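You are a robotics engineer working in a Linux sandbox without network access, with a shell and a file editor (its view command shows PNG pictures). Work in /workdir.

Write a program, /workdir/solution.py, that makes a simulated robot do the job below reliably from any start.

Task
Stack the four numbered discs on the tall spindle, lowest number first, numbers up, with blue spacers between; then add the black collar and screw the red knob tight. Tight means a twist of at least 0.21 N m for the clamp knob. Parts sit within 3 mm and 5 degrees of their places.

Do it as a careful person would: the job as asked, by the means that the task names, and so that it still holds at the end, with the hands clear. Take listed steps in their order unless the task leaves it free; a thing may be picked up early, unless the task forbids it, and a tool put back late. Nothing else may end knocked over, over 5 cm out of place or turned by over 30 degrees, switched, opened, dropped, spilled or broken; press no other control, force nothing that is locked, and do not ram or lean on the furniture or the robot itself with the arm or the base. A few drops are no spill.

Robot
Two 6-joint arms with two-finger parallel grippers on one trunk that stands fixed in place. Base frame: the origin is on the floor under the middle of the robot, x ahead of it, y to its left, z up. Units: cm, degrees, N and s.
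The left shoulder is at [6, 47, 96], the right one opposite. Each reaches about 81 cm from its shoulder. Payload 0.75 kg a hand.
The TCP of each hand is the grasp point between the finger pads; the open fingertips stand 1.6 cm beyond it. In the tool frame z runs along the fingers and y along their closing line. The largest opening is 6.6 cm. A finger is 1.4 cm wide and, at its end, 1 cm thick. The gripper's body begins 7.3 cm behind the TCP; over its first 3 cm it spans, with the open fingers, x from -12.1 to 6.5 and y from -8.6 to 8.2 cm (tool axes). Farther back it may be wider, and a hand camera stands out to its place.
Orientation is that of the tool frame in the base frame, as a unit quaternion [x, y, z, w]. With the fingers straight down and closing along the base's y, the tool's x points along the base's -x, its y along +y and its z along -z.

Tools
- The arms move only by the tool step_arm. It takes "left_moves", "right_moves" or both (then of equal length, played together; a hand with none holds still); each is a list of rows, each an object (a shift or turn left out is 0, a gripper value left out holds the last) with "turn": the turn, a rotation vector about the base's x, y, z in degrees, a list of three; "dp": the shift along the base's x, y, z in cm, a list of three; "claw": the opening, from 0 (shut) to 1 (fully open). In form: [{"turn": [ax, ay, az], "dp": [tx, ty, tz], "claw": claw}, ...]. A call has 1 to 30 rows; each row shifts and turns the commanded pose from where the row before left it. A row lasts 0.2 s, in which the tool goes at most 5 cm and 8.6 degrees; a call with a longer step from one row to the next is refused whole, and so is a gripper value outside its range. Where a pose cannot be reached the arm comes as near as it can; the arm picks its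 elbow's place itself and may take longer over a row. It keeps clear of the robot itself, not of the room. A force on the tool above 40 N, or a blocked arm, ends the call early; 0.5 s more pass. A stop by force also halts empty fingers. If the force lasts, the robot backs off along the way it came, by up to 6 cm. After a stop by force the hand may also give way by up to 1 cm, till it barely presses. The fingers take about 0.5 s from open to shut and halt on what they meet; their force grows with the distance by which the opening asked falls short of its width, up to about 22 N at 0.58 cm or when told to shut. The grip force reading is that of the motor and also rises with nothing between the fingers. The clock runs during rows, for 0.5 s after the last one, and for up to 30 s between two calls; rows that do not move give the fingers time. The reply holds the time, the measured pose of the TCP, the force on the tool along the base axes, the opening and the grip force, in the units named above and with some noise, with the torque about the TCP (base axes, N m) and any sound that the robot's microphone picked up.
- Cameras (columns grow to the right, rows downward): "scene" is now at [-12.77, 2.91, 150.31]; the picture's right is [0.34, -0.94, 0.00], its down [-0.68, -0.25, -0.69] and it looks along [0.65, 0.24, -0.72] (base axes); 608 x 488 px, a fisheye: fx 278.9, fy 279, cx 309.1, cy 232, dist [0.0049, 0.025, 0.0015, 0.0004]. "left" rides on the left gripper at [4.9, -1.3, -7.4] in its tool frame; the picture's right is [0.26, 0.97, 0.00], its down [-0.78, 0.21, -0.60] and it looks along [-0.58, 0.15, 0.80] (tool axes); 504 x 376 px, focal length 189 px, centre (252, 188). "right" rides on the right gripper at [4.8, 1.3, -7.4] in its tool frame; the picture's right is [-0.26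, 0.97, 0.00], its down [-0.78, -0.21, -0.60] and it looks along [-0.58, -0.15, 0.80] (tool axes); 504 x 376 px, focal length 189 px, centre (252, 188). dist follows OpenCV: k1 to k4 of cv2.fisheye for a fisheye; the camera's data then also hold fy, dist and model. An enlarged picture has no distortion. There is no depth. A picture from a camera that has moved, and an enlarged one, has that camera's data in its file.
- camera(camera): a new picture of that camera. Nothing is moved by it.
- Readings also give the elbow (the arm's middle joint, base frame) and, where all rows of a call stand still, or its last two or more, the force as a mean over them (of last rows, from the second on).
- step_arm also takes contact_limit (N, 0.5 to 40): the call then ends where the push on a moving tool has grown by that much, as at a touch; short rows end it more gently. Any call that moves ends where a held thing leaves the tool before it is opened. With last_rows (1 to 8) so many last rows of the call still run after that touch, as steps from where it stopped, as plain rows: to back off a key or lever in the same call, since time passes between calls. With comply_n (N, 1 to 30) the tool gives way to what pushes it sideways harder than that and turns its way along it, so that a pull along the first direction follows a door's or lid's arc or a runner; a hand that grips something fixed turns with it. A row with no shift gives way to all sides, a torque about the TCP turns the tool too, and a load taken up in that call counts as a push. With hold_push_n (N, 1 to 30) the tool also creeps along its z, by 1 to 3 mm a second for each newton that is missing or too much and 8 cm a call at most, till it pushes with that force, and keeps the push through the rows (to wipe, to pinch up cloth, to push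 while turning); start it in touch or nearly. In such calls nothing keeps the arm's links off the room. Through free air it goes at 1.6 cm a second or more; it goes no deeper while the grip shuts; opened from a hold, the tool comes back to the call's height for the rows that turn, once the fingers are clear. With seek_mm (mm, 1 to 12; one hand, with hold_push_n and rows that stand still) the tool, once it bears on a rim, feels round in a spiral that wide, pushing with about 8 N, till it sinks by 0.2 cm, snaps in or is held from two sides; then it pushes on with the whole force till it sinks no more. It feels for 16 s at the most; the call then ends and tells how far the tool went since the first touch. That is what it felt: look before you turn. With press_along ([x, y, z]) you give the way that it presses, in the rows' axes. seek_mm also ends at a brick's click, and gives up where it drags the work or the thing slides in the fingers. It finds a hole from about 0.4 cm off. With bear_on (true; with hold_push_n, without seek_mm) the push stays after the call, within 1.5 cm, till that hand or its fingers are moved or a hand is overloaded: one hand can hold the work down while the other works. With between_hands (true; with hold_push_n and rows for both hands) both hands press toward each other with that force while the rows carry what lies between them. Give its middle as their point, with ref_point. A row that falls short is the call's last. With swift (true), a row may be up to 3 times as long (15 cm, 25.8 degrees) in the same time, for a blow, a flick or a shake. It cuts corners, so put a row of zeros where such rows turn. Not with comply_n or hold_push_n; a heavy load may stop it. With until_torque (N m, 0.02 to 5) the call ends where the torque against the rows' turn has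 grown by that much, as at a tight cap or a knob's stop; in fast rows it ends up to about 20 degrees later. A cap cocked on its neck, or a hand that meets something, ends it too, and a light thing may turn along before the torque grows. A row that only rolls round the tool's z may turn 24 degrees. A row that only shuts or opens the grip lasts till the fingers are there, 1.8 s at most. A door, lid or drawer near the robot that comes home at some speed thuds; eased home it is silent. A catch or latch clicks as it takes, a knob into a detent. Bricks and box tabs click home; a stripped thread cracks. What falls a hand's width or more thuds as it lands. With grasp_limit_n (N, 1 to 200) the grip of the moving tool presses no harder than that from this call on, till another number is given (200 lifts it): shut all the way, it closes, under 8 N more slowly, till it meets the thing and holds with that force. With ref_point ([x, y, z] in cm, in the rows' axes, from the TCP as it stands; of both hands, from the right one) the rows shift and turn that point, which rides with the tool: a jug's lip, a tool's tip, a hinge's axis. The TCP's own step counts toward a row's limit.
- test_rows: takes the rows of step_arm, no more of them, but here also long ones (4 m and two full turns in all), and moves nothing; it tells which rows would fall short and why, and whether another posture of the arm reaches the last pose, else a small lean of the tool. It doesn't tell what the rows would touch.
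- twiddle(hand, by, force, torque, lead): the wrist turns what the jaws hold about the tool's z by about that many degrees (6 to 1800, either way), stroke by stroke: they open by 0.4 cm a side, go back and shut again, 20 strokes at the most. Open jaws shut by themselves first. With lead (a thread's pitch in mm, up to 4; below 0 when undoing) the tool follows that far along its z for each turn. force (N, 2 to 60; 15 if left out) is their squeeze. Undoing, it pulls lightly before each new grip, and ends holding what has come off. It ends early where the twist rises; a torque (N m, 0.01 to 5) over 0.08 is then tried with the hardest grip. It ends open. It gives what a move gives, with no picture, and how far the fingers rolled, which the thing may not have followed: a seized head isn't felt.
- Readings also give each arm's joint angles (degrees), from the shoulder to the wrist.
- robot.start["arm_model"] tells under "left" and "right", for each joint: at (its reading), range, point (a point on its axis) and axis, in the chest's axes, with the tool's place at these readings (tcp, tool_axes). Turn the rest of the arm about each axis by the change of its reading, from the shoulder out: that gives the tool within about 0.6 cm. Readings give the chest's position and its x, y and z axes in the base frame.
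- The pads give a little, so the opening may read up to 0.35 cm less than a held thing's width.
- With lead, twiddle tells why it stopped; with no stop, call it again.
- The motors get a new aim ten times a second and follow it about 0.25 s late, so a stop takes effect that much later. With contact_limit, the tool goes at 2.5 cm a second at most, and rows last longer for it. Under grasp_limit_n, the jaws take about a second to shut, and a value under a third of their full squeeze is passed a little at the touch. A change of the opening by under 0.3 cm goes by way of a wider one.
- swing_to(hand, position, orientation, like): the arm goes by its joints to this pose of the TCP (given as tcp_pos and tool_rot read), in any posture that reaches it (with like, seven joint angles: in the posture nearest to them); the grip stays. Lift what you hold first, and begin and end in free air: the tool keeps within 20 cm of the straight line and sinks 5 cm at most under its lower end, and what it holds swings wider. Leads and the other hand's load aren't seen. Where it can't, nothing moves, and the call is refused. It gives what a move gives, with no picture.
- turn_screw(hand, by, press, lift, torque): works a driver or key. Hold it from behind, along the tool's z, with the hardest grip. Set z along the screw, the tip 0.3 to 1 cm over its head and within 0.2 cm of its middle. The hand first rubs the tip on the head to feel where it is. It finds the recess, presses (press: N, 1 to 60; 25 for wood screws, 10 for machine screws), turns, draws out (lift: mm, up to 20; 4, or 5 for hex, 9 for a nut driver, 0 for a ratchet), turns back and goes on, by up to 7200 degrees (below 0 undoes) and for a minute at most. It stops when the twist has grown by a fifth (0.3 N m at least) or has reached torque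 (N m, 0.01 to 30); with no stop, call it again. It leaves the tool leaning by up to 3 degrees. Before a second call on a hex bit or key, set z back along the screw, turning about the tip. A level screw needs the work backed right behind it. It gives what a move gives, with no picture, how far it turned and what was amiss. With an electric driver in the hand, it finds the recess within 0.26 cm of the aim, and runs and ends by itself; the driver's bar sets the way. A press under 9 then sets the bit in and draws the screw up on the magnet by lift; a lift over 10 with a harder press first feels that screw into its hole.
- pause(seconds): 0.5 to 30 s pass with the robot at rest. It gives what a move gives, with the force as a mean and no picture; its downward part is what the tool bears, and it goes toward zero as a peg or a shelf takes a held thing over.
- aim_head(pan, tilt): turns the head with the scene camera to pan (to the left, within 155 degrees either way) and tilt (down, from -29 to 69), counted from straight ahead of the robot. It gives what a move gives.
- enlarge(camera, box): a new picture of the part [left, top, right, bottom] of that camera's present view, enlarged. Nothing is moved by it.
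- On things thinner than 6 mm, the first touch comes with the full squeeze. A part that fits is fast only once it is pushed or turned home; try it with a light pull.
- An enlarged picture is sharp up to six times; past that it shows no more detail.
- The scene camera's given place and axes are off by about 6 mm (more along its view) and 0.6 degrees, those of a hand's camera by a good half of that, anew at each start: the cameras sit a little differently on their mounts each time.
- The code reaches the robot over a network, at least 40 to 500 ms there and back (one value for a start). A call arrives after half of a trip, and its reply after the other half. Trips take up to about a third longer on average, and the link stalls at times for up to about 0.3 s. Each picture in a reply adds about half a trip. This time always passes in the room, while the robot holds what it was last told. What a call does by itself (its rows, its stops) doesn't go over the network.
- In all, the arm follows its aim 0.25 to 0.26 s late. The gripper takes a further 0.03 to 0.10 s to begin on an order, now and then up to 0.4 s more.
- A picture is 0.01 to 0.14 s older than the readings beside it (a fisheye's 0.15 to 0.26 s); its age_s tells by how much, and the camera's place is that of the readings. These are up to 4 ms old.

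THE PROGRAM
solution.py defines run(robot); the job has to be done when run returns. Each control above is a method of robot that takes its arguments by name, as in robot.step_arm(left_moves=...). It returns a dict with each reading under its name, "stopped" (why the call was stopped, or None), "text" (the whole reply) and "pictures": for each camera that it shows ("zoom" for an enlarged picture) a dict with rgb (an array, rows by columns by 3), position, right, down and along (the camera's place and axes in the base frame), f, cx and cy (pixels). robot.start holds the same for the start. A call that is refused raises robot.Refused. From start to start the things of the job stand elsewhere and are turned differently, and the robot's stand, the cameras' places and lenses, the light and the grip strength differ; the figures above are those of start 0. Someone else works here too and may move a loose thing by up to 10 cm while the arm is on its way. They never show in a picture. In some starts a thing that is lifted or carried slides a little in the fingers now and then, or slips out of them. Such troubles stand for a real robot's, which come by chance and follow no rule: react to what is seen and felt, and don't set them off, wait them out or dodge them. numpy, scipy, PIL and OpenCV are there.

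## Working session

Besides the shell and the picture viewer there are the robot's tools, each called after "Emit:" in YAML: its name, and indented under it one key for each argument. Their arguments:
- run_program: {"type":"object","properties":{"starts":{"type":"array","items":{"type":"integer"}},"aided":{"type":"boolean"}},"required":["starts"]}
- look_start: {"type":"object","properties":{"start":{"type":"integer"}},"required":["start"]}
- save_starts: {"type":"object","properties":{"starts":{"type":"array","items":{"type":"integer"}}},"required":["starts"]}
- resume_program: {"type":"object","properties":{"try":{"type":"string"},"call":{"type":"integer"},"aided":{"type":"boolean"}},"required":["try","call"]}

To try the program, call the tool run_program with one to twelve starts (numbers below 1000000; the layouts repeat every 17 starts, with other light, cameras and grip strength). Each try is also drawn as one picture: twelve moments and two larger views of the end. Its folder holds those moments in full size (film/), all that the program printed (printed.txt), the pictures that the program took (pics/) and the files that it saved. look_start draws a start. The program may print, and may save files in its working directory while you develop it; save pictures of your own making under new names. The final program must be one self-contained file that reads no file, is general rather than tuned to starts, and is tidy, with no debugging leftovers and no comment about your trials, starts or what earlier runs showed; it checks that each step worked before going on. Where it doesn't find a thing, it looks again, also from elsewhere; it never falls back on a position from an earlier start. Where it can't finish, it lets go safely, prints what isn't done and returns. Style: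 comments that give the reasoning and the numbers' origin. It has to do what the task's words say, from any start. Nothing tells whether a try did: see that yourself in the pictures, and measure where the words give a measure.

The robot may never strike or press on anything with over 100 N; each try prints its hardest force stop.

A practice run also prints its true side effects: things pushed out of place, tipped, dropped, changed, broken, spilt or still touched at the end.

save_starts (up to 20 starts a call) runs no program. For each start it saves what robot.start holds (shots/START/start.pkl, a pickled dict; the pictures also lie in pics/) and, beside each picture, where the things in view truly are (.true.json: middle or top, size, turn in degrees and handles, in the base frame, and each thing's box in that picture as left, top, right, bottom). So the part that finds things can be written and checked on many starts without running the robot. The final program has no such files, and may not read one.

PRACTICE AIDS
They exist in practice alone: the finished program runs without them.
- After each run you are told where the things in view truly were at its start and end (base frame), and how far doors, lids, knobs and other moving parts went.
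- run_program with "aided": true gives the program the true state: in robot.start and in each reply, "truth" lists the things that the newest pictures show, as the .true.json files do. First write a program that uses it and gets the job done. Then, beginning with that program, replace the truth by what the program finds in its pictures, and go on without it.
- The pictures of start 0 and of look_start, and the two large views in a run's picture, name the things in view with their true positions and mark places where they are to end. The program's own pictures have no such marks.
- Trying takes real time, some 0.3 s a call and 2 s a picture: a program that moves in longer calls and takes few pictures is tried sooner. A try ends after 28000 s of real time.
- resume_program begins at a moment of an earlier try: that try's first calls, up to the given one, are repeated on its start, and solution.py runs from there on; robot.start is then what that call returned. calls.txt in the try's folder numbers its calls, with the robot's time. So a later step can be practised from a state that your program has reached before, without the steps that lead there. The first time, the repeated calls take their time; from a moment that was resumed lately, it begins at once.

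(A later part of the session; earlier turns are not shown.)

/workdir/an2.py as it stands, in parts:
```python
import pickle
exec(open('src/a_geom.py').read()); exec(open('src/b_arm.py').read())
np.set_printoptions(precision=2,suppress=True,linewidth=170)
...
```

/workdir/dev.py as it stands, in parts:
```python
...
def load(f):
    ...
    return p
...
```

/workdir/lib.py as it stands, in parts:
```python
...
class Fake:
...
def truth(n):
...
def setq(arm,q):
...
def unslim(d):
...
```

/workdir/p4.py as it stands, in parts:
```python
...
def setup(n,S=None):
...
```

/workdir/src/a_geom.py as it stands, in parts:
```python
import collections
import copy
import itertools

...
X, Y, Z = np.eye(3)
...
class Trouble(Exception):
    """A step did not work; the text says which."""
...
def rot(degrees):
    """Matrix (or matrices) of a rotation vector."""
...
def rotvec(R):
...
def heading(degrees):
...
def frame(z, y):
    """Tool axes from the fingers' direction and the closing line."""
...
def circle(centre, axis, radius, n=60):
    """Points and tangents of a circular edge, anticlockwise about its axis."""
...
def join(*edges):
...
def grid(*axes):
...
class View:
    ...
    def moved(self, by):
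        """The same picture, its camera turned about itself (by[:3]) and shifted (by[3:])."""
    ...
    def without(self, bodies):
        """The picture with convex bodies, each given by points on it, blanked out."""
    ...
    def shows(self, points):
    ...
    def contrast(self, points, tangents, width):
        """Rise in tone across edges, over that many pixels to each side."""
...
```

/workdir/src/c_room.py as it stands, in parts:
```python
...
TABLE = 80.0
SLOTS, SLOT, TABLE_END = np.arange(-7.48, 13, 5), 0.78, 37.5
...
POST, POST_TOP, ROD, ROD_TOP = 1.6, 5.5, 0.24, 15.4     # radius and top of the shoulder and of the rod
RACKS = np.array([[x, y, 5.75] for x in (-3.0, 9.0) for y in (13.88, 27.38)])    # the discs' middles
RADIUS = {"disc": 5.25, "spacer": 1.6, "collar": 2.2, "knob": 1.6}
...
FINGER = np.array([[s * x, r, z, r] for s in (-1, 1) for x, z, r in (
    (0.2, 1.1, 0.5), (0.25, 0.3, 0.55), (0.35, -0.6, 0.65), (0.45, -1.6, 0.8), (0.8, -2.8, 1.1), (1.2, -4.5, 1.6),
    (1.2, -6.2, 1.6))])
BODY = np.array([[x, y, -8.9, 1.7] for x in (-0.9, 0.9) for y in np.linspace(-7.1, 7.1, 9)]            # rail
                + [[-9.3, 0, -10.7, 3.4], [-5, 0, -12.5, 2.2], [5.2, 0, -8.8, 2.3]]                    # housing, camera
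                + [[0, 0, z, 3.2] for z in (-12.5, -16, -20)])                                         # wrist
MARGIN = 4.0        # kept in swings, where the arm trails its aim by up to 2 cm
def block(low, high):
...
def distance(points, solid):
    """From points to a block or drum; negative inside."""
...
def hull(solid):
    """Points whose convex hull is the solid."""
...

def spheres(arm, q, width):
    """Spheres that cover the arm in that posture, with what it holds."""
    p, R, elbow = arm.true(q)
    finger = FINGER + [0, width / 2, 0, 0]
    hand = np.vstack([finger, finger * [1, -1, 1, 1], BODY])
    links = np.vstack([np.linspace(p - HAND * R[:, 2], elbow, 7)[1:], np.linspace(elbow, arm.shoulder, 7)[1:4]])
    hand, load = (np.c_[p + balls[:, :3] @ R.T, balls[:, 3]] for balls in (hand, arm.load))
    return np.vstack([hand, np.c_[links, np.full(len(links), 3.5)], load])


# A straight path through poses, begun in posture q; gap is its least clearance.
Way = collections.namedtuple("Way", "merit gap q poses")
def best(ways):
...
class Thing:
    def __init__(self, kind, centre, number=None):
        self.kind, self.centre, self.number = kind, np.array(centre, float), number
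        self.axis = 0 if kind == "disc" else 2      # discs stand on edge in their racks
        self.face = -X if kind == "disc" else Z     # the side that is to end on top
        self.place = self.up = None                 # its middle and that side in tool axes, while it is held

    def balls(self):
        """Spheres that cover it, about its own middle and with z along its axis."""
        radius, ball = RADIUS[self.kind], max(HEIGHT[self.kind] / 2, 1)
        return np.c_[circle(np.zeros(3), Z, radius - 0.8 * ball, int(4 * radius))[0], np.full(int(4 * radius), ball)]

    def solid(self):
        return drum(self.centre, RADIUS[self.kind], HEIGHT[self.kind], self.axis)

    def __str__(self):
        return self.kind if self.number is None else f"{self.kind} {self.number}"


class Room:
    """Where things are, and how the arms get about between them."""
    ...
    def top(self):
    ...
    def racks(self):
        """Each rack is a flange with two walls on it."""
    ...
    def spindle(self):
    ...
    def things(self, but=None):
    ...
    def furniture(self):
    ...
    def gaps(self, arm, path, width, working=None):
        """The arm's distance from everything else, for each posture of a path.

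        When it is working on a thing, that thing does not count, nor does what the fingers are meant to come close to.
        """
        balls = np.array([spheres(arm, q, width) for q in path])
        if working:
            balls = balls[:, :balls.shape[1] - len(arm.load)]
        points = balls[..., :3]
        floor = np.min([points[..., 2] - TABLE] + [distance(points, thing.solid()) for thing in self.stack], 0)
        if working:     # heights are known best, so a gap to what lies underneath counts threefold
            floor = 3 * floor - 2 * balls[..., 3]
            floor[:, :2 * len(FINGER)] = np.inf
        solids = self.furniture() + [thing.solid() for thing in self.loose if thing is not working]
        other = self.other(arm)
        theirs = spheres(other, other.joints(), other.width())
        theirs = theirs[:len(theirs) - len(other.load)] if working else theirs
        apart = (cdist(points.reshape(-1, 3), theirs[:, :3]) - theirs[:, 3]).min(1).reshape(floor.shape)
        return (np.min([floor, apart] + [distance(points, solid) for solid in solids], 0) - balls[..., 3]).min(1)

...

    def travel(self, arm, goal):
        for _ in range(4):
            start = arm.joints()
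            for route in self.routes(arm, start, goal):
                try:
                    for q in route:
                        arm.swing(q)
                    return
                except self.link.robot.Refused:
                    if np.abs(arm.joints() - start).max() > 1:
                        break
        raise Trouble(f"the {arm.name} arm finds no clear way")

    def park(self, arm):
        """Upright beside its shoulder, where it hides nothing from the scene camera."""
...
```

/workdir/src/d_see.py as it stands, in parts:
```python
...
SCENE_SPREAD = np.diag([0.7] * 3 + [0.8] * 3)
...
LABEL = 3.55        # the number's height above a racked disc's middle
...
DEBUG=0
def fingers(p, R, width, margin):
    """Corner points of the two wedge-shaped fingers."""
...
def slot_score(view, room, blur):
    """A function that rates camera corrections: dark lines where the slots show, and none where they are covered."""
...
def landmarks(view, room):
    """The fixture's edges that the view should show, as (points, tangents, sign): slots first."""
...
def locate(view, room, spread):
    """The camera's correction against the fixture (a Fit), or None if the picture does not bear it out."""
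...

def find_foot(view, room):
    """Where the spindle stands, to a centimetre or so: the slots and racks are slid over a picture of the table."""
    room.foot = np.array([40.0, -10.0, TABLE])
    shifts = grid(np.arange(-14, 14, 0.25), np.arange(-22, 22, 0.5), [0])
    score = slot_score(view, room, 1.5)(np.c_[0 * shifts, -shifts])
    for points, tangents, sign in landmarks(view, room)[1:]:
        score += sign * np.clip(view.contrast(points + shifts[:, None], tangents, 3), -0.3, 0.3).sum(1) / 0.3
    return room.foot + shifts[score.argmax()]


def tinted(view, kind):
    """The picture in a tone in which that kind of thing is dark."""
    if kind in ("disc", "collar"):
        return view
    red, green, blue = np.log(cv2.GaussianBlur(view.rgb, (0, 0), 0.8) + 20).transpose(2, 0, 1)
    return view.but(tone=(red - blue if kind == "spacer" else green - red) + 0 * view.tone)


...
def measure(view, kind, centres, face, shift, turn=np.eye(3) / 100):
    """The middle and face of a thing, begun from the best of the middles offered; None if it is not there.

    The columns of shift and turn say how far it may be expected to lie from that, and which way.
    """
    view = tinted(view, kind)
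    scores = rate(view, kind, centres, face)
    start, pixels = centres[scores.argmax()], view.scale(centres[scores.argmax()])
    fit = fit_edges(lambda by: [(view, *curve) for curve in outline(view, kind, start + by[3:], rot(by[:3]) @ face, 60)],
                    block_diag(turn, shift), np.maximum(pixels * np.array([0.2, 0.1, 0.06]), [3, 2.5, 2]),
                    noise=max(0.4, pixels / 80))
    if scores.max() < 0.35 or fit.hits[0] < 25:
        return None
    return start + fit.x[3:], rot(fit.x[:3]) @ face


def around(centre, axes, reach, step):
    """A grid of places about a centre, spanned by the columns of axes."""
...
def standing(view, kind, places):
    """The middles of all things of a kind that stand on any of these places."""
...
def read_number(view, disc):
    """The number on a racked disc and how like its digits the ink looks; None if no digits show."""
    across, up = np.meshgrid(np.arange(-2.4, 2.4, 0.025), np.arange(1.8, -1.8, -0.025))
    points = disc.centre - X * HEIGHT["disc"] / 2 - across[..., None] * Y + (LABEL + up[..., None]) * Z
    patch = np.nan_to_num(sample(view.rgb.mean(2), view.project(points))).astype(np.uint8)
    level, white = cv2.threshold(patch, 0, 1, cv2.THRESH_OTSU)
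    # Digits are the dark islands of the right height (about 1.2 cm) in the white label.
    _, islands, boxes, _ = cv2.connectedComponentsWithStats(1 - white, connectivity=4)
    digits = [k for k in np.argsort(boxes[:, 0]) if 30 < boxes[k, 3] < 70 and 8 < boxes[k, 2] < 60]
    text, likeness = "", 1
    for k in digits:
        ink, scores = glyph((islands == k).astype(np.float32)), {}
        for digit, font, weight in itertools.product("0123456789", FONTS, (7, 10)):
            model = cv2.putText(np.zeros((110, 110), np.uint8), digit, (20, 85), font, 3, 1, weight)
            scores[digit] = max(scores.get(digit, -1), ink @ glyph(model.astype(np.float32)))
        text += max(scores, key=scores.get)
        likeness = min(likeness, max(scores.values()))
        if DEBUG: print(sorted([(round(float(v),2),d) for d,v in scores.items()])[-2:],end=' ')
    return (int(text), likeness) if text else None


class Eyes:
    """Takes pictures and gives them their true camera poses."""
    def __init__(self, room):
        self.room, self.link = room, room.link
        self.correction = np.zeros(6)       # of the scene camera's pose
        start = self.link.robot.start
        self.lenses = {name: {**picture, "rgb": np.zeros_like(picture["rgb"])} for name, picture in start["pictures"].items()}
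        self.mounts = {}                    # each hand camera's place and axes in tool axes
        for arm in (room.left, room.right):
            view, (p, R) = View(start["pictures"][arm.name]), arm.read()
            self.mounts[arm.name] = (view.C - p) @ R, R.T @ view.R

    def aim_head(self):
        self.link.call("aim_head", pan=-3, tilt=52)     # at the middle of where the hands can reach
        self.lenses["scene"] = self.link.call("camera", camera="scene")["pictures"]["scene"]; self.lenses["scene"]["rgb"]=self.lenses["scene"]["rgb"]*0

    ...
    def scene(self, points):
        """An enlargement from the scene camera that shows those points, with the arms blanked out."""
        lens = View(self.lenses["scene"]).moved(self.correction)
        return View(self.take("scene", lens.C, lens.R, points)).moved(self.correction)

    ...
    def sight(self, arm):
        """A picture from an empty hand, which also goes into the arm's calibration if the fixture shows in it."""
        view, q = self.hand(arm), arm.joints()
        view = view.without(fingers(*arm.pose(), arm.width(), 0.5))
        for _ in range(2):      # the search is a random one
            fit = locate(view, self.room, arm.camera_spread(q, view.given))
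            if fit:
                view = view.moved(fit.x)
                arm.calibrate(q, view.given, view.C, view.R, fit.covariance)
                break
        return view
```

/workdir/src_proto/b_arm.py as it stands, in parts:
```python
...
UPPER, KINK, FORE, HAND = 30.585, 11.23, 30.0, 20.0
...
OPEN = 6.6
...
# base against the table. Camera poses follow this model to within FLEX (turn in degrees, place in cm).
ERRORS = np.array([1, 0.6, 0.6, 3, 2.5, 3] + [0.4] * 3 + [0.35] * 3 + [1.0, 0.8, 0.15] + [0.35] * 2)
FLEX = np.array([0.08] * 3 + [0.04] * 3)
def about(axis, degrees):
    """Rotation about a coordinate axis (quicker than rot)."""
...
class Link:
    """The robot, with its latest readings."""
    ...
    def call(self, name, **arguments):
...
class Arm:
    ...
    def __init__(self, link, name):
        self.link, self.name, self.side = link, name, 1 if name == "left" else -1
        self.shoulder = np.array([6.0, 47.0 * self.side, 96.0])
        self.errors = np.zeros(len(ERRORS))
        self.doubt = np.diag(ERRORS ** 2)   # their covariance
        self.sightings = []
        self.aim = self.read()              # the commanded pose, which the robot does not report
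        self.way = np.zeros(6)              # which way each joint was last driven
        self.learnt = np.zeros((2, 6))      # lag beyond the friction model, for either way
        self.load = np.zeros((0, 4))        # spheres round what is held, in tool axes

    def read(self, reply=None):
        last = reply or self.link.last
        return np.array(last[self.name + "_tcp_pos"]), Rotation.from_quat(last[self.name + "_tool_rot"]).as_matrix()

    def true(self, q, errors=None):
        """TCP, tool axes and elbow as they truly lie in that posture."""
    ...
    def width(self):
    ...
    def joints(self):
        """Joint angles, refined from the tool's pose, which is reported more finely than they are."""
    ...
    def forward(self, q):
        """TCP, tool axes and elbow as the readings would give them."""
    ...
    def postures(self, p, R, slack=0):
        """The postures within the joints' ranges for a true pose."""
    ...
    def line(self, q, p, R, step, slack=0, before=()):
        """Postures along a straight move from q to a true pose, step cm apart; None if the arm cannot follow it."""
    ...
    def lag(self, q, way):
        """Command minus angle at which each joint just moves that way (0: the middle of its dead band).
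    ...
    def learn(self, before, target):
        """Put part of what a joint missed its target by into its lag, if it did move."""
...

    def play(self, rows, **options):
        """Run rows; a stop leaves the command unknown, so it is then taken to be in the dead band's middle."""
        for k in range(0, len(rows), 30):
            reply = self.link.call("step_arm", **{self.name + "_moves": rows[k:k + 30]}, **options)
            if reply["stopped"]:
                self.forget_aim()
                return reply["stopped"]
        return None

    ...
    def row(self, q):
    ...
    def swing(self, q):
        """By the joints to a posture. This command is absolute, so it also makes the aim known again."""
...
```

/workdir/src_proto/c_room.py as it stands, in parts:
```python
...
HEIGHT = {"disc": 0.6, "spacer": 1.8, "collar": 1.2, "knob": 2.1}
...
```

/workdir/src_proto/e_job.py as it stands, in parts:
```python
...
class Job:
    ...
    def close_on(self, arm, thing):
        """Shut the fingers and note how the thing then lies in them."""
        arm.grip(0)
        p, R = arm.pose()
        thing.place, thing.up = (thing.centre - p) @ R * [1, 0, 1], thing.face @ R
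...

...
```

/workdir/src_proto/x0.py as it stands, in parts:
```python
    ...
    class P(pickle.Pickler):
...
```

View /workdir/pics/m.png

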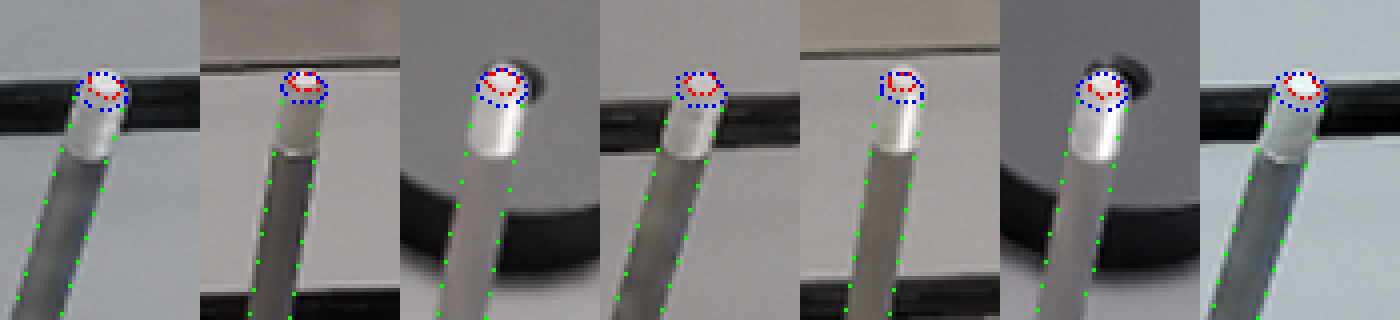

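```bash
cd /workdir && python3 - <<'E'
s=open('src/d_see.py').read()
s=s.replace('''    if scores.max() < 0.35 or fit.hits[0] < 25:''','''    LAST[:]=scores.max(),*fit.hits
    if scores.max() < 0.35 or fit.hits[0] < 25:''').replace('DEBUG=0','DEBUG=0; LAST=[]')
open('src/d_see.py','w').write(s)
E
cat > p6.py <<'E'
__name__='x'; exec(open('p4.py').read())
R=collections.defaultdict(list)
def rec(k,m,T): R[k].append(np.r_[m[0]-T if m else [np.nan]*3,LAST[0],LAST[1],LAST[-1]])
for n in (18,22,26,29,39,43,46):
    S,L=pickle.load(open(f'runs/011_start{n}/log.pkl','rb')); S=S+[0,.04,0]; room=setup(n,S)
    x=locate(unslim(L[0]['views'][0]),room,SCENE_SPREAD).x
    for e in L[1:]:
        T=np.array(e['truth']['centre']); v=unslim(e['views'][0]).moved(x); kind=e['kind']; Rt=e['R']
        if kind=='disc' and e['tag'] in('hover','hover2'):
            rec('disc hover',measure(v,'disc',around(e['c'],np.eye(3,2),1,.05),Z,np.diag([.5,.5,.01])),T)
        if kind=='disc' and e['tag'] in('before','lifted'):
            rec('disc '+e['tag'],measure(v,'disc',around(e['c'],np.eye(3)[:,1:],1,.05),-X,np.diag([.01,.5,.5])),T)
        if e['tag']=='placed':
            T=np.r_[S[:2],e['top']+HEIGHT[kind]/2]
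            rec('placed '+kind,measure(v,kind,around(T,Z[:,None],.8,.05),Z,np.diag([.04,.04,.5])),T)
            if kind=='disc':
                rec('absent disc',measure(v,kind,around(T+2.4*Z,Z[:,None],.8,.05),Z,np.diag([.04,.04,.5])),T)
                rec('absent collar',measure(v,'collar',around(T+.9*Z,Z[:,None],.8,.05),Z,np.diag([.04,.04,.5])),T)
        if kind!='disc' and e['tag']=='hover2':
            rec('held '+kind,measure(unslim(e['views'][2]),kind,around(e['c'],Rt[:,::2],1.2,.05),Z,Rt*[.5,.1,.5],Rt*[.3,1,.3]),T)
        if kind!='disc' and e['tag']=='before':
            rec('table '+kind,measure(unslim(e['views'][2]),kind,around(e['c'],np.eye(3,2),2,.1),Z,np.diag([.5,.5,.02])),T)
            rec('tablewide '+kind,measure(unslim(e['views'][1]),kind,around(e['c'],np.eye(3,2),2,.1),Z,np.diag([.5,.5,.02])),T)
for k,r in R.items():
    r=np.array(r); print(k,len(r),'none',np.isnan(r[:,0]).sum(),'mean',np.nanmean(r[:,:3],0),'sd',np.nanstd(r[:,:3],0),'max',np.nanmax(abs(r[:,:3]),0),'score',r[:,3:].min(0),r[:,3:].max(0))
E
python3 p6.py 2>&1 | grep -v -i warn | grep -v "^  "
```

```text
disc before 28 none 0 mean [ 0.    0.08 -0.27] sd [0.   0.05 0.34] max [0.   0.2  0.86] score [ 0.37 26.    0.  ] [ 0.69 45.   17.  ]
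disc lifted 28 none 6 mean [-0.05  0.06 -0.26] sd [0.06 0.05 0.35] max [0.14 0.2  0.89] score [0.37 8.   0.  ] [ 0.68 48.   17.  ]
disc hover 56 none 0 mean [ 0.01  0.04 -0.01] sd [0.06 0.04 0.05] max [0.19 0.12 0.14] score [ 0.84 25.   14.  ] [ 0.99 56.   20.  ]
placed disc 28 none 0 mean [-0.03  0.06  0.09] sd [0.03 0.03 0.05] max [0.09 0.12 0.19] score [ 0.74 46.   15.  ] [ 0.94 58.   18.  ]
absent disc 28 none 28 mean [nan nan nan] sd [nan nan nan] max [nan nan nan] score [0.15 1.   3.  ] [ 0.43 11.   14.  ]
absent collar 28 none 28 mean [nan nan nan] sd [nan nan nan] max [nan nan nan] score [0.19 2.   4.  ] [ 0.41 10.   17.  ]
table spacer 21 none 0 mean [-0.07 -0.12  0.03] sd [0.05 0.02 0.02] max [0.16 0.16 0.05] score [ 0.77 47.   47.  ] [ 1. 60. 60.]
tablewide spacer 21 none 0 mean [-0.07 -0.1   0.01] sd [0.04 0.04 0.02] max [0.16 0.17 0.04] score [ 0.65 40.   40.  ] [ 1. 60. 60.]
held spacer 21 none 0 mean [-0.05 -0.12  0.01] sd [0.03 0.04 0.04] max [0.11 0.18 0.08] score [ 0.64 52.   52.  ] [ 1. 60. 60.]
placed spacer 21 none 0 mean [ 0.06  0.05 -0.04] sd [0.01 0.03 0.05] max [0.09 0.1  0.12] score [ 0.7 44.  44. ] [ 0.98 57.   57.  ]
table collar 7 none 0 mean [-0.04 -0.08  0.02] sd [0.05 0.06 0.02] max [0.1  0.15 0.04] score [ 0.68 46.   20.  ] [ 0.88 56.   20.  ]
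tablewide collar 7 none 0 mean [-0.03 -0.07 -0.  ] sd [0.05 0.05 0.01] max [0.08 0.15 0.03] score [ 0.72 47.   13.  ] [ 0.93 55.   20.  ]
held collar 7 none 0 mean [-0.05 -0.09  0.03] sd [0.03 0.05 0.02] max [0.09 0.16 0.06] score [ 0.72 46.   13.  ] [ 0.9 51.  20. ]
placed collar 7 none 0 mean [ 0.04  0.05 -0.03] sd [0.01 0.02 0.05] max [0.07 0.09 0.13] score [ 0.66 44.    3.  ] [ 0.77 49.    7.  ]
table knob 7 none 0 mean [-0.06 -0.12  0.02] sd [0.07 0.05 0.02] max [0.15 0.18 0.04] score [ 0.88 44.   44.  ] [ 0.99 51.   51.  ]
tablewide knob 7 none 0 mean [-0.   -0.09 -0.  ] sd [0.06 0.05 0.02] max [0.09 0.14 0.03] score [ 0.88 43.   43.  ] [ 1. 53. 53.]
held knob 7 none 0 mean [-0.05 -0.11  0.02] sd [0.04 0.06 0.1 ] max [0.08 0.19 0.2 ] score [ 0.88 37.   37.  ] [ 1. 55. 55.]
```

```bash
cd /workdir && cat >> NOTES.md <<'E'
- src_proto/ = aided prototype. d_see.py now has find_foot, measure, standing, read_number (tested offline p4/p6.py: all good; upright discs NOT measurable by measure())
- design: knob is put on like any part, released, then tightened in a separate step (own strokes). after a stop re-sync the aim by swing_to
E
python3 - <<'E'
import re
s=open('src/b_arm.py').read()
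s=s.replace('''[1.0, 0.8, 0.15] + [0.35] * 2)''','''[1.2, 1.0, 0.15] + [0.35] * 2)''')
s=s.replace('''        self.load = np.zeros((0, 4))        # spheres round what is held, in tool axes
''','''        self.held = None                    # the Thing in its fingers
        self.exit = []                      # poses that lead from where it works back into free air
''')
s=s.replace('''    def read(self, reply=None):
        last = reply or self.link.last
''','''    def read(self):
        last = self.link.last
''')
a=s.index('    def play(self')
s=s[:a]+'''    def play(self, rows):
        for k in range(0, len(rows), 30):
            self.check(self.link.call("step_arm", **{self.name + "_moves": rows[k:k + 30]}))

    def check(self, reply):
        """After a stop the command is no longer known; a swing to where the arm stands makes it so again."""
        if reply["stopped"]:
            self.aim = self.read()
            with contextlib.suppress(self.link.robot.Refused):
                self.swing_to(self.joints())
            raise Trouble(f"the {self.name} arm was stopped ({reply['stopped']})")

    def follow(self, path):
        """Through postures that lie one row apart, each joint led by its lag."""
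        rows = []
        for a, b in zip(path, path[1:]):
            # A joint with next to nothing to do rests mid-band, where the command's scatter cannot move it.
            self.way = np.sign(b - a) * (np.abs(b - a) * (len(path) - 1) > [0.02, 0.03, 0.04, 0.06, 0.06, 0.15])
            p, R, _ = self.forward(b + self.lag(b, self.way))
            rows.append({"dp": (p - self.aim[0]).tolist(), "turn": rotvec(R @ self.aim[1].T).tolist()})
            self.aim = p, R
        self.play(rows)

    def glide(self, p, R, step=1.0, free=True):
        """Straight to a true pose at step cm a row. Only moves through free air tell about the joints' lag."""
        path = self.line(self.joints(), p, R, step, slack=4)
        if path is None:
            raise Trouble(f"the {self.name} arm cannot reach that far")
        self.follow(path)
        if free:
            self.learn(path[0], path[-1])

    def settle(self, p, R, within=0.1, tries=4):
        """Repeat a move until the readings are there; the scatter of a single one is about a millimetre."""
        for _ in range(tries):
            now, axes = self.pose()
            if np.linalg.norm(now - p) < within and np.linalg.norm(rotvec(R @ axes.T)) < 0.3 + 4 * within:
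                return
            self.glide(p, R)
        if np.linalg.norm(self.pose()[0] - p) > 0.5:
            raise Trouble(f"something holds the {self.name} hand back")

    def leave(self):
        while self.exit:
            self.glide(*self.exit.pop(0), free=False)

    def swing_to(self, q):
        way = np.sign(q - self.joints())
        p, R, _ = self.forward(q + self.lag(q, way))
        reply = self.link.call("swing_to", hand=self.name, position=p.tolist(),
                               orientation=Rotation.from_matrix(R).as_quat().tolist(), like=np.insert(q, 2, 0).tolist())
        self.aim, self.way = (p, R), way
        return reply

    def grip(self, *widths):
        """To an opening, or slowly through several."""
        self.play([{"claw": float(np.clip(width / OPEN, 0, 1))} for width in widths] + [{}])

    def twist(self):
        """The torque with which the wrist turns the tool clockwise, as seen along the fingers."""
        return -np.dot(self.link.last[self.name + "_moment"], self.read()[1][:, 2])
'''
open('src/b_arm.py','w').write(s)

s=open('src/a_geom.py').read()
s=s.replace('import collections\n','import collections\nimport contextlib\n')
open('src/a_geom.py','w').write(s)

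s=open('src/c_room.py').read()
a=s.index('def spheres'); b=s.index('# A straight path')
s=s[:a]+'''def spheres(arm, q, width, loaded=True):
    """Spheres that cover the arm in that posture (the fingers' come first), and what it holds."""
    p, R, elbow = arm.true(q)
    finger = FINGER + [0, width / 2, 0, 0]
    hand = np.vstack([finger, finger * [1, -1, 1, 1], BODY] + ([arm.held.balls()] if loaded and arm.held else []))
    links = np.vstack([np.linspace(p - HAND * R[:, 2], elbow, 7)[1:], np.linspace(elbow, arm.shoulder, 7)[1:4]])
    return np.vstack([np.c_[p + hand[:, :3] @ R.T, hand[:, 3]], np.c_[links, np.full(len(links), 3.5)]])


'''+s[b:]
a=s.index('    def balls'); b=s.index('    def solid')
s=s[:a]+'''    def balls(self):
        """Spheres that cover it while it is held, in tool axes."""
        radius, ball = RADIUS[self.kind], max(HEIGHT[self.kind] / 2, 1)
        return np.insert(circle(self.place, self.up, radius - 0.8 * ball, int(4 * radius))[0], 3, ball, axis=1)

    def pose(self, centre, bearing):
        """The tool's pose that holds it face up with its middle there, turned about the vertical by the bearing."""
        R = about("z", bearing) @ frame(self.up, [0.3, 0.7, 0.6]).T
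        return centre - R @ self.place, R

'''+s[b:]
s=s.replace('''        balls = np.array([spheres(arm, q, width) for q in path])
        if working:
            balls = balls[:, :balls.shape[1] - len(arm.load)]
''','''        balls = np.array([spheres(arm, q, width, not working) for q in path])
''').replace('''        theirs = spheres(other, other.joints(), other.width())
        theirs = theirs[:len(theirs) - len(other.load)] if working else theirs
''','''        theirs = spheres(other, other.joints(), other.width(), not working)
''').replace('''    def travel(self, arm, goal):
        for _ in range(4):''','''    def travel(self, arm, goal):
        arm.leave()
        for _ in range(4):''').replace("arm.swing(q)","arm.check(arm.swing_to(q))")
open('src/c_room.py','w').write(s)

s=open('src/d_see.py').read()
s=s.replace('if scores.max() < 0.35 or fit.hits[0] < 25:','if scores.max() < 0.45 or fit.hits[0] < 20:')
s=s.replace("        if DEBUG: print(sorted([(round(float(v),2),d) for d,v in scores.items()])[-2:],end=' ')\n","")
s=s.replace('''        self.lenses = {name: {**picture, "rgb": np.zeros_like(picture["rgb"])} for name, picture in start["pictures"].items()}''','''        self.lenses = dict(start["pictures"])''').replace('''; self.lenses["scene"]["rgb"]=self.lenses["scene"]["rgb"]*0''','')
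s=s.replace('''"""An enlargement from the scene camera that shows those points, with the arms blanked out."""''','''"""An enlargement from the scene camera that shows those points."""''')
s=s.replace('''        """A picture from an empty hand, which also goes into the arm's calibration if the fixture shows in it."""
        view, q = self.hand(arm), arm.joints()
        view = view.without(fingers(*arm.pose(), arm.width(), 0.5))
''','''        """A picture from an empty hand, which goes into the arm's calibration; None if the fixture does not show."""
        view, q = self.hand(arm), arm.joints()
        view = view.without(fingers(*arm.pose(), arm.width(), 0.5))
''').replace('''                arm.calibrate(q, view.given, view.C, view.R, fit.covariance)
                break
        return view
''','''                arm.calibrate(q, view.given, view.C, view.R, fit.covariance)
                return view
        return None
''')
open('src/d_see.py','w').write(s)
E
rm src/e_job.py src/x1.py src/x2.py
cat > src/e_find.py <<'E'


# ---------------------------------------------------------------- finding things

COUNTS = {"spacer": 3, "collar": 1, "knob": 1}
# The part of the bench that is searched, from the spindle's foot: front edge to laptop, far right to left end.
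BENCH = np.array([[-12.5, -50], [26, TABLE_END]])
# (bearing from the shoulder's side, lean, roll) of the calibration views. Rolls part the camera's mounting from the
# joints' errors, and leans part the joints from each other.
LOOKOUTS = [(0, 20, 0), (0, 20, -90), (0, 20, 90), (0, 20, 160), (45, 50, 180), (20, 35, 60), (-35, 50, 0),
            (-60, 45, 90)]


def cube(centre, half):
    return hull(block(centre - half, centre + half))


class Finder:
    """Keeps the room's picture of where things are in line with what the cameras show."""

    def __init__(self, room):
        self.room, self.eyes = room, Eyes(room)

    def fixture(self):
        """Find the spindle and the racks, correct the scene camera against them, and read the discs' numbers."""
        room, eyes = self.room, self.eyes
        room.loose = []
        for pan, tilt in ((-3, 52), (-12, 46), (8, 58)):    # first at the middle of where the hands can reach
            eyes.aim_head(pan, tilt)
            room.foot = np.array([40.0, -10.0, TABLE])
            room.loose = [Thing("disc", centre) for centre in room.foot + RACKS]
            shift = find_shift(eyes.scene(grid([20, 68], [-55, 38], [TABLE])), room)
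            room.foot += shift
            for disc in room.loose:
                disc.centre += shift
            fit = locate(eyes.scene(room.foot + grid([-12, 18], [-12, TABLE_END], [0, 12])), room, SCENE_SPREAD)
            if fit:
                eyes.correction = fit.x
                return
        raise Trouble("the spindle and the four racked discs are not to be seen")

    def numbers(self):
        discs = [thing for thing in self.room.loose if thing.kind == "disc"]
        for disc in discs:
            label = disc.centre + LABEL * Z
            reading = read_number(self.eyes.scene(cube(label, 3)), disc)
            for arm in (self.room.left, self.room.right):
                if reading is None and self.look_from(arm, label, 0, 50, 0):
                    reading = read_number(self.eyes.hand(arm, cube(label, 3)), disc)
                    self.room.park(arm)
            disc.number = reading
        numbers = {disc.number for disc in discs}
        if None in numbers or len(numbers) < len(discs):
            raise Trouble("the discs' numbers cannot be read")
        return sorted(discs, key=lambda disc: disc.number)

    def look_from(self, arm, target, bearing, lean, roll):
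        """Point the tool at a target from about 22 cm off, leaning more if need be. False if it cannot be done."""
        bearing = np.degrees(np.arctan2(*(target - arm.shoulder)[1::-1])) + arm.side * bearing
        for more, away in itertools.product((0, 10, 20, 30), (22, 26, 30)):
            R = frame(-Z, heading(bearing + 90)) @ about("y", -lean - more) @ about("z", roll)
            options = [q for q in arm.postures(target - away * R[:, 2], R)
                       if abs(q[4]) > 12 and self.room.gaps(arm, [q], OPEN)[0] > MARGIN]
            if options:
                with contextlib.suppress(Trouble):
                    self.room.travel(arm, min(options, key=lambda q: np.abs(q - arm.joints()).sum()))
                    return True
        return False

    def calibrate(self, arm, target):
        """Look at the fixture from all round; the pictures also show parts that the discs hide from the head."""
        for lookout in LOOKOUTS * 2:
            if len(arm.sightings) < len(LOOKOUTS) and self.look_from(arm, self.room.foot + target, *lookout):
                self.search(self.eyes.sight(arm), self.missing())
        self.room.park(arm)
        if len(arm.sightings) < 5:
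            raise Trouble(f"the {arm.name} camera does not find the fixture")

    def missing(self):
        known = [thing.kind for thing in self.room.loose + self.room.stack]
        return [kind for kind, count in COUNTS.items() if known.count(kind) < count]

    def uncovered(self, view):
        """The picture without the fixture and the discs, whose dark sides and bores could pass for the collar."""
        room = self.room
        discs = [thing.solid() for thing in room.loose + room.stack if thing.kind == "disc" or thing in room.stack]
        return view.without(map(hull, discs + room.racks() + room.spindle()[:2]))

    def search(self, view, kinds):
        """Add the small parts of these kinds that the picture shows on the bench."""
        if view is None:
            return
        room, view = self.room, self.uncovered(view)
        places = room.foot + grid(*[np.arange(low, high, 0.25) for low, high in BENCH.T], [0])
        places = places[view.f / np.linalg.norm(places - view.C, axis=1) > 4.5]     # pixels to a centimetre
        for kind in kinds:
            for centre in standing(view, kind, places):
                if all(np.linalg.norm(centre - thing.centre) > 2.5 for thing in room.loose):
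                    room.loose.append(Thing(kind, centre))

    def survey(self):
        """Find the small parts anew, as they may have been moved. Those hidden from the head are kept for now."""
        room = self.room
        for arm in (room.right, room.left):
            room.park(arm)
        before, room.loose = room.loose, [thing for thing in room.loose if thing.kind == "disc"]
        for y in np.linspace(BENCH[0, 1], BENCH[1, 1] - 35, 3):
            view = self.eyes.scene(room.foot + grid(BENCH[:, 0], [y, y + 35], [0]))
            self.search(view, COUNTS)
            before = [thing for thing in before if not self.uncovered(view).shows(hull(thing.solid())).all()]
        for thing in before:
            if thing.kind in self.missing():
                room.loose.append(thing)

    def parts(self, kind):
        """The loose parts of a kind; if the head sees none, the hands go looking all over the bench."""
        room = self.room
        self.survey()
        for y, x in itertools.product((20, 2, -16, -36), (-3, 14)):
            if any(thing.kind == kind for thing in room.loose):
                break
            target = room.foot + [x, y, 0]
            arm = room.left if target[1] > 0 else room.right
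            room.park(room.other(arm))
            if self.look_from(arm, target, 0, 10, 0):
                self.search(self.eyes.hand(arm).without(fingers(*arm.pose(), arm.width(), 0.5)), [kind])
        parts = [thing for thing in room.loose if thing.kind == kind]
        if not parts:
            raise Trouble(f"no {kind} is to be seen")
        return parts

    def on_table(self, arm, thing):
        """Correct a small part's place with the hand that comes for it."""
        seen = measure(self.eyes.hand(arm, cube(thing.centre, 3)), thing.kind,
                       around(thing.centre, np.eye(3, 2), 1, 0.07), Z, np.diag([0.5, 0.5, 0.02]))
        if seen is None:
            self.room.loose.remove(thing)
            raise Trouble(f"the {thing} is no longer where it was seen")
        thing.centre = seen[0]

    def in_hand(self, arm):
        """Measure how the thing lies in the fingers now, for it may have slid between the pads."""
        thing, (p, R) = arm.held, arm.pose()
        centre, face = p + R @ thing.place, R @ thing.up
        places = around(centre, R[:, ::2], 1.5, 0.06)
        if thing.kind == "disc":    # its own camera sees it edge-on; its height follows from the pads'
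            seen = measure(self.eyes.scene(cube(centre, 4)), "disc", places, face, R * [0.5, 0.01, 0.5])
        else:
            seen = measure(self.eyes.hand(arm, cube(centre, 2.5)), thing.kind, places, face,
                           R * [0.5, 0.1, 0.5], R * [0.1, 1, 0.1])
        if seen:
            thing.place, thing.up = (seen[0] - p) @ R, seen[1] @ R
        return seen is not None

    def height_on_rod(self, kind, low, high):
        """The height of the underside of a thing of that kind on the rod, between these bounds; or None."""
        for arm in (self.room.right, self.room.left):
            self.room.park(arm)
        centres = np.array([[*self.room.foot[:2], z + HEIGHT[kind] / 2] for z in np.arange(low, high, 0.05)])
        view = self.eyes.scene(np.vstack([cube(centres[0], 4), cube(centres[-1], 4)]))
        seen = measure(view, kind, centres, Z, np.diag([0.04, 0.04, 0.5]))
        return seen and seen[0][2] - HEIGHT[kind] / 2
E
python3 - <<'E'
s=open('/workdir/src/d_see.py').read()
a=s.index('def find_foot'); b=s.index('def tinted')
s=s[:a]+'''def find_shift(view, room):
    """How far the fixture stands from where the room has it, to a centimetre: its lines are slid over the picture."""
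    shifts = grid(np.arange(-14, 14, 0.25), np.arange(-22, 22, 0.5), [0])
    score = slot_score(view, room, 1.5)(np.c_[0 * shifts, -shifts])
    for points, tangents, sign in landmarks(view, room)[1:]:
        score += sign * np.clip(view.contrast(points + shifts[:, None], tangents, 3), -0.3, 0.3).sum(1) / 0.3
    return shifts[score.argmax()]


'''+s[b:]
s=s.replace('''    def aim_head(self):
        self.link.call("aim_head", pan=-3, tilt=52)     # at the middle of where the hands can reach
''','''    def aim_head(self, pan, tilt):
        self.link.call("aim_head", pan=pan, tilt=tilt)
''')
s=s.replace('''"""The number on a racked disc and how like its digits the ink looks; None if no digits show."""''','''"""The number on a racked disc; None unless all its digits are clear."""''')
s=s.replace('''    text, likeness = "", 1
''','''    text = ""
''').replace('''        text += max(scores, key=scores.get)
        likeness = min(likeness, max(scores.values()))
    return (int(text), likeness) if text else None''','''        text += max(scores, key=scores.get) if max(scores.values()) > 0.6 else "?"
    return int(text) if text.isdigit() else None''').replace("level, white = cv2","_, white = cv2")
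open('/workdir/src/d_see.py','w').write(s)
E
cat > src/f_plan.py <<'E'


# ---------------------------------------------------------------- choosing grips and paths

DEEP = 4.2          # TCP to a held disc's middle: the fingertips then stay 1 cm clear of a spacer under it
DISC_OPENING = 3.0
PLAY = 1.4          # by which the fingers open beyond a small part
SEATED = 0.45       # the knob drops this far over the rod's tip before its thread takes
HANDOVER = np.array([33.0, 0, 108])     # in easy reach of both hands, and above everything on the table
BEARINGS = range(0, 360, 15)
# How a small part is gripped: which arm, and the fingers' lean out of the vertical.
Grip = collections.namedtuple("Grip", "arm lean")


def opening(thing):
    return DISC_OPENING if thing.kind == "disc" else 2 * RADIUS[thing.kind] + PLAY


def suppose(thing, lean):
    """Set how a small part will lie in leaning fingers, whose tips end 0.25 cm above its underside."""
    sine, cosine = np.sin(np.radians(lean)), np.cos(np.radians(lean))
    reach = (HEIGHT[thing.kind] / 2 - 0.25 - 0.5 * abs(sine)) / cosine
    thing.place, thing.up = (1.6 - reach) * Z, sine * X - cosine * Z


def worse(way, by):
    return way and way._replace(merit=way.merit - by)


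class Planner:
    def __init__(self, room):
        self.room = room

    def rack_way(self, arm, disc):
        """How to come down on a racked disc's rim. Off its middle, the hand clears a neighbour or the rod better."""
        ways = []
        for lean, side, share in itertools.product(range(0, 66, 5), (1, -1), (1, 0.6, 0.2)):
            R = frame(about("x", -arm.side * lean) @ -Z, side * X)
            p = disc.centre + DEEP * about("x", -arm.side * lean * share) @ Z
            way = self.room.way(arm, [(p + 7 * Z, R), (p, R)], DISC_OPENING, disc)
            ways.append(worse(way, lean / 100 + (1 - share)))
        return best(ways)

    def offer_way(self, disc):
        """Where the left hand holds a disc out, upright, and how it draws back."""
        ways = []
        for lean in (55, 70, 85):
            R = frame(about("x", -lean) @ -Z, -X * np.sign(disc.up[1]))
            p = HANDOVER - R @ disc.place
            way = self.room.way(self.room.left, [(p, R), (p - 7 * R[:, 2], R)], DISC_OPENING, disc)
            ways.append(worse(way, max(3.4 - p[1] + HANDOVER[1], 0)))      # its fingers well on its own side
        return best(ways)

    def take_way(self, centre, face, disc):
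        """How the right hand comes for the other side of that disc."""
        ways = []
        for lean, side in itertools.product((55, 70, 85), (1, -1)):
            toward = about("x", lean) @ -Z
            R = frame(toward - face * (toward @ face), side * face)
            p = centre - DEEP * R[:, 2]
            ways.append(self.room.way(self.room.right, [(p - 8 * R[:, 2], R), (p, R)], DISC_OPENING, disc))
        return best(ways)

    def table_way(self, arm, thing, centre):
        """How to come down on a small part that stands there, or to set it down there."""
        ways = []
        for bearing in BEARINGS:
            p, R = thing.pose(centre, bearing)
            ways.append(self.room.way(arm, [(p - 6 * R[:, 2] + Z, R), (p, R)], opening(thing), thing))
        return best(ways)

    def rod_way(self, arm, thing):
        """How to lower a thing over the rod, as far as the hand can go with it, and to draw the hand away."""
        room, ways, half = self.room, [], HEIGHT[thing.kind] / 2
        if thing.kind == "disc":
            # The finger under it needs room above the stack, and the hand's rail, 8.6 below the TCP, above the table
            # or a part on it.
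            lows = [(max(room.top() + 0.5, TABLE + 9.5 + lift), lift) for lift in (0, 1.5)]
        else:       # the rod's tip must stay short of the palm
            lows = [(max(room.top() + 0.15, TABLE + 7), 0)]
        for (low, lift), bearing in itertools.product(lows, BEARINGS):
            p, R = thing.pose(room.foot * [1, 1, 0] + half * Z, bearing)
            poses = [(p + (TABLE + ROD_TOP + 3) * Z, R), (p + low * Z, R)]
            if thing.kind == "disc":
                back = poses[1][0] - (RADIUS["disc"] + 3.2 - thing.place[2]) * R[:, 2]
                poses += [(back, R), (back + 6 * Z, R)]
            way = room.way(arm, poses, opening(thing), thing)
            hidden = thing.kind == "disc" and R[0, 2] > 0.5      # the arm would come between it and the scene camera
            ways.append(worse(way, lift + hidden))
        return best(ways)

    def grips(self):
        """The grips on a small part, the best liked first: upright fingers, and the arm on the spindle's side."""
        grips = [Grip(arm, lean) for arm in (self.room.right, self.room.left) for lean in (0, 15, -15, 30, -30, 45, -45)]
        return sorted(grips, key=lambda grip: abs(grip.lean) + 20 * (grip.arm is self.room.left))

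    def choose(self, thing, *planners):
        """The grip that gives all these planners a clear way, and the first one's way; else (None, None)."""
        options = []
        for grip in self.grips():
            suppose(thing, grip.lean)
            ways = list(itertools.takewhile(lambda way: way and way.gap > 0.2, (plan(grip.arm) for plan in planners)))
            if len(ways) == len(planners):
                options.append((min(way.gap for way in ways), -len(options), grip, ways[0]))
                if options[-1][0] > 0.8:
                    break
        if not options:
            return None, None
        grip, way = max(options)[2:]
        suppose(thing, grip.lean)
        return grip, way

    def direct(self, thing, centre):
        """The grip and the way to fetch a small part from there and put it straight on the rod."""
        return self.choose(thing, lambda arm: self.table_way(arm, thing, centre), lambda arm: self.rod_way(arm, thing))

    def free_spots(self, thing):
        """Middles for a thing to stand at, clear of the stack and of all else, near the spindle's right first."""
        room = self.room
        spots = room.foot + grid(np.arange(-8, 15, 3.5), np.arange(-36, 34, 3.5), [HEIGHT[thing.kind] / 2])
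        gap = np.min([distance(spots, solid) for solid in room.things(thing) + room.furniture()], 0)
        spots = spots[(gap > RADIUS[thing.kind] + 3.5) & (np.linalg.norm(spots - room.foot, axis=1) > 13)]
        return sorted(spots, key=lambda spot: np.linalg.norm(spot - room.foot - [-4, -14, 0]))

    def stroke(self, knob):
        """The arm, and its postures 6 degrees apart, for the longest clockwise stroke round the knob on the rod.

        Upright fingers only roll. Where the arm is too short for them they lean, and the whole hand goes round.
        """
        room, strokes = self.room, []
        for grip in self.grips():
            suppose(knob, grip.lean)
            poses = [knob.pose(knob.centre, bearing) for bearing in range(720, 0, -6)]
            runs = []
            for pose in poses:
                # Near a straight elbow or wrist the joints' friction would strain the grip.
                for q in (q for q in grip.arm.postures(*pose) if q[2] > 38 and abs(q[4]) > 25 and abs(q[5]) < 150):
                    going = [run for run in runs if np.abs(run[-1] - q).max() < 10]
                    going[0].append(q) if going else runs.append([q])
            for run in sorted(runs, key=len)[-1:]:
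                if room.gaps(grip.arm, run, opening(knob), knob).min() > 1:
                    strokes.append((min(len(run), 25), -len(strokes), grip.arm, run))
            if strokes and max(strokes)[0] >= 15:
                break
        if not strokes or max(strokes)[0] < 6:
            raise Trouble("no arm has room to turn the knob")
        return max(strokes)[2:]
E
cat > src/g_job.py <<'E'


# ---------------------------------------------------------------- the job

ATTEMPTS = 5
# Where a part is offered to the rod: as measured, twice, then round about. It finds the tip from 0.2 cm off.
OFFERS = [np.zeros(3)] * 2 + [0.25 * heading(angle) for angle in (0, 120, 240, 60, 180, 300)]
TIGHT = 0.21        # N m, as asked
FIRM = 0.32         # what is aimed at, since the torque is read to about 0.03 and the pads slip at about 0.35


class Job:
    def __init__(self, robot):
        self.link = Link(robot)
        self.room = Room(self.link)
        self.finder, self.planner = Finder(self.room), Planner(self.room)
        self.left, self.right = self.room.left, self.room.right
        self.tight = False

    def run(self):
        room, finder = self.room, self.finder
        for arm in (self.right, self.left):
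            room.park(arm)
        finder.fixture()
        finder.survey()
        finder.calibrate(self.right, [0, 0, 2])
        finder.calibrate(self.left, [3, 19, 2])
        discs = finder.numbers()
        self.retry(self.make_room)
        for disc in discs:
            self.retry(self.add_disc, disc)
            self.retry(self.add_part, "collar" if disc is discs[-1] else "spacer")
        self.retry(self.add_part, "knob")
        self.retry(self.tighten)

    def retry(self, step, *arguments):
        for left in reversed(range(ATTEMPTS)):
            try:
                return step(*arguments)
            except (Trouble, self.link.robot.Refused) as trouble:
                if not left:
                    raise
                print(f"{trouble}; trying again")
                self.let_go()

    def let_go(self):
        """Set down what is still held, and draw both arms back."""
        for arm in (self.right, self.left):
            if arm.held and self.holds(arm):
                self.set_down(arm)
            arm.held = None
            self.room.park(arm)

    # ------------------------------------------------------------ gripping and setting down

    def holds(self, arm):
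        """Whether the opening is that of the thing; the pads' give takes up to 0.35 cm off it."""
        thing = arm.held
        return -0.35 < arm.width() - (HEIGHT["disc"] if thing.kind == "disc" else 2 * RADIUS[thing.kind]) < 0.2

    def enter(self, arm, way):
        self.room.travel(arm, way.q)
        arm.exit = [way.poses[0]]
        if arm.held and not self.holds(arm):
            raise Trouble(f"the {arm.held} has slipped out of the fingers")

    def close_on(self, arm, thing):
        """Shut the fingers and note how the thing then lies in them."""
        arm.grip(0)
        p, R = arm.pose()
        thing.place, thing.up, arm.held = (thing.centre - p) @ R * [1, 0, 1], thing.face @ R, thing
        if not self.holds(arm):
            self.release(arm, opening(thing))
            raise Trouble(f"the fingers did not get the {thing}")

    def release(self, arm, *widths):
        arm.held = None
        arm.grip(*widths)

    def pick(self, arm, thing, way):
        arm.grip(opening(thing))
        self.enter(arm, way)
        (high, R), (p, _) = way.poses
        offset = p - thing.centre
        if thing.kind != "disc":
            # A look from high up, one with the fingertips just above it, and one before they shut.
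            self.finder.on_table(arm, thing)
            arm.glide(thing.centre + offset + 0.4 * (high - p), R)
            self.finder.on_table(arm, thing)
        arm.glide(thing.centre + offset, R)
        arm.settle(thing.centre + offset, R)
        if thing.kind != "disc":
            self.finder.on_table(arm, thing)
        self.close_on(arm, thing)
        self.room.loose.remove(thing)
        arm.leave()

    def put(self, arm, centre, way):
        """Stand the small part that is held on the table."""
        thing, R = arm.held, way.poses[0][1]
        self.enter(arm, way)
        self.finder.in_hand(arm)
        arm.settle(centre + 0.15 * Z - R @ thing.place, R)
        self.release(arm, opening(thing))
        thing.centre = centre
        self.room.loose.append(thing)
        arm.leave()

    def set_down(self, arm):
        thing = arm.held
        arm.leave()
        for centre in self.planner.free_spots(thing):
            way = self.planner.table_way(arm, thing, centre)
            if way and way.gap > 0.5:
                return self.put(arm, centre, way)
        raise Trouble(f"there is no place to set the {thing} down")

    # ------------------------------------------------------------ onto the rod

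    def thread(self, arm, way):
        """Get the held thing's bore over the rod's tip, by sight and by a light touch."""
        thing, R = arm.held, way.poses[0][1]
        middle = self.room.foot + (ROD_TOP + HEIGHT[thing.kind] / 2) * Z       # when it bears on the tip

        def miss(goal):
            p, axes = arm.pose()
            return p + axes @ thing.place - goal

        self.enter(arm, way)
        for tried, offer in enumerate(OFFERS):
            arm.glide(middle + 1.2 * Z - R @ thing.place, R, 0.6)
            if not self.holds(arm):
                raise Trouble(f"the {thing} has slipped out of the fingers")
            self.finder.in_hand(arm)
            R = rot(np.degrees(np.cross(R @ thing.up, Z))) @ R
            aim = middle + offer - R @ thing.place
            arm.settle(aim + 0.8 * Z, R)
            # Going down all the while, no joint turns about, and what one step misses by is made up in the next.
            for height in (0.6, 0.4, 0.2):
                arm.glide(aim + height * Z, R, free=False)
                aim -= 0.6 * miss(middle + offer + height * Z)
            # The joints are soft: where the tip is in the way the hand stays behind, at some 3 N a millimetre.
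            reached = miss(middle)[2]
            NOTE('cross',self,arm,thing,miss(middle+offer))
            for height in np.arange(0, -0.9, -0.2):
                arm.glide(aim + height * Z, R, free=False)
                before, reached = reached, miss(middle)[2]
                NOTE('step',self,arm,thing,height,miss(middle))
                if before - reached < 0.08 and reached - height > 0.22 + 0.02 * tried:
                    break
            if reached < (0.2 - SEATED if thing.kind == "knob" else -0.5):
                return R
        raise Trouble(f"the {thing} does not go onto the rod")

    def stack(self, arm):
        """Put what the arm holds on the spindle, and see that it lies there."""
        room, thing = self.room, arm.held
        way = self.planner.rod_way(arm, thing)
        NOTE('rod',self,arm,thing,way and (way.gap,way.q))
        if way is None or way.gap < 0:
            raise Trouble(f"the {arm.name} hand has no room at the spindle")
        low = (way.poses[1][0] + way.poses[1][1] @ thing.place)[2]
        R = self.thread(arm, way)
        if thing.kind != "knob":
            arm.glide(np.r_[room.foot[:2], low] - R @ thing.place, R, 0.5, free=False)
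        if thing.kind == "disc":
            # The lower finger sinks as they open, and so lets the disc down to its seat.
            arm.exit = way.poses[2:]
            self.release(arm, *np.linspace(0.6, min(2 * (low - room.top()) + 0.1, OPEN), 8))
        else:
            self.release(arm, opening(thing))
        if not self.seated(thing):
            raise Trouble(f"the {thing} does not lie on the stack")

    def seated(self, thing):
        """Whether the thing lies next on the stack (the knob: on the thread above it); if so it joins the stack."""
        room = self.room
        seat = TABLE + ROD_TOP - SEATED if thing.kind == "knob" else room.top()
        height = self.finder.height_on_rod(thing.kind, seat - 0.6, seat + 0.6)
        NOTE('seated',self,None,thing,height and height-seat)
        if height is None or abs(height - seat) > 0.3:
            return False
        thing.centre, thing.axis = np.r_[room.foot[:2], seat + HEIGHT[thing.kind] / 2], 2
        room.stack.append(thing)
        return True

    # ------------------------------------------------------------ the steps

    def make_room(self):
        """Move small parts away that the finished stack would put out of reach."""
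        room = self.room
        for kind in COUNTS:
            for thing in [thing for thing in room.loose if thing.kind == kind]:
                stack, room.stack = room.stack, [Thing("disc", room.foot + z * Z, axis=2) for z in (5.8, 8.2, 10.6, 13)]
                near = np.linalg.norm(thing.centre - room.foot) < 15
                grip, way = self.planner.choose(thing, lambda arm: self.planner.table_way(arm, thing, thing.centre))
                room.stack = stack
                if near and (grip is None or abs(grip.lean) > 30 or way.gap < 0.8):
                    self.shift(thing)

    def shift(self, thing):
        """Take a small part to a spot from which it can go straight onto the rod."""
        planner = self.planner
        for spot in planner.free_spots(thing)[:40:3]:
            grip, way = planner.choose(thing, lambda arm: planner.table_way(arm, thing, thing.centre),
                                       lambda arm: planner.table_way(arm, thing, spot))
            if grip and planner.direct(thing, spot)[0]:
                NOTE('shift',self,grip.arm,thing,grip.lean,way.gap,spot)
                self.room.park(self.room.other(grip.arm))
                self.pick(grip.arm, thing, way)
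                return self.put(grip.arm, spot, planner.table_way(grip.arm, thing, spot))
        raise Trouble(f"no hand can get at the {thing}")

    def add_part(self, kind):
        if self.seated(Thing(kind, self.room.foot)):    # it may have slipped from the fingers once it was on the rod
            return
        parts = sorted(self.finder.parts(kind), key=lambda thing: np.linalg.norm(thing.centre - self.room.foot))
        for thing in parts:
            grip, way = self.planner.direct(thing, thing.centre)
            if grip:
                break
        else:
            self.shift(thing)
            grip, way = self.planner.direct(thing, thing.centre)
        NOTE('plan',self,grip.arm,thing,grip.lean,way.gap,way.q)
        self.room.park(self.room.other(grip.arm))
        self.pick(grip.arm, thing, way)
        self.stack(grip.arm)

    def add_disc(self, disc):
        if disc not in self.room.loose:
            if self.seated(disc):
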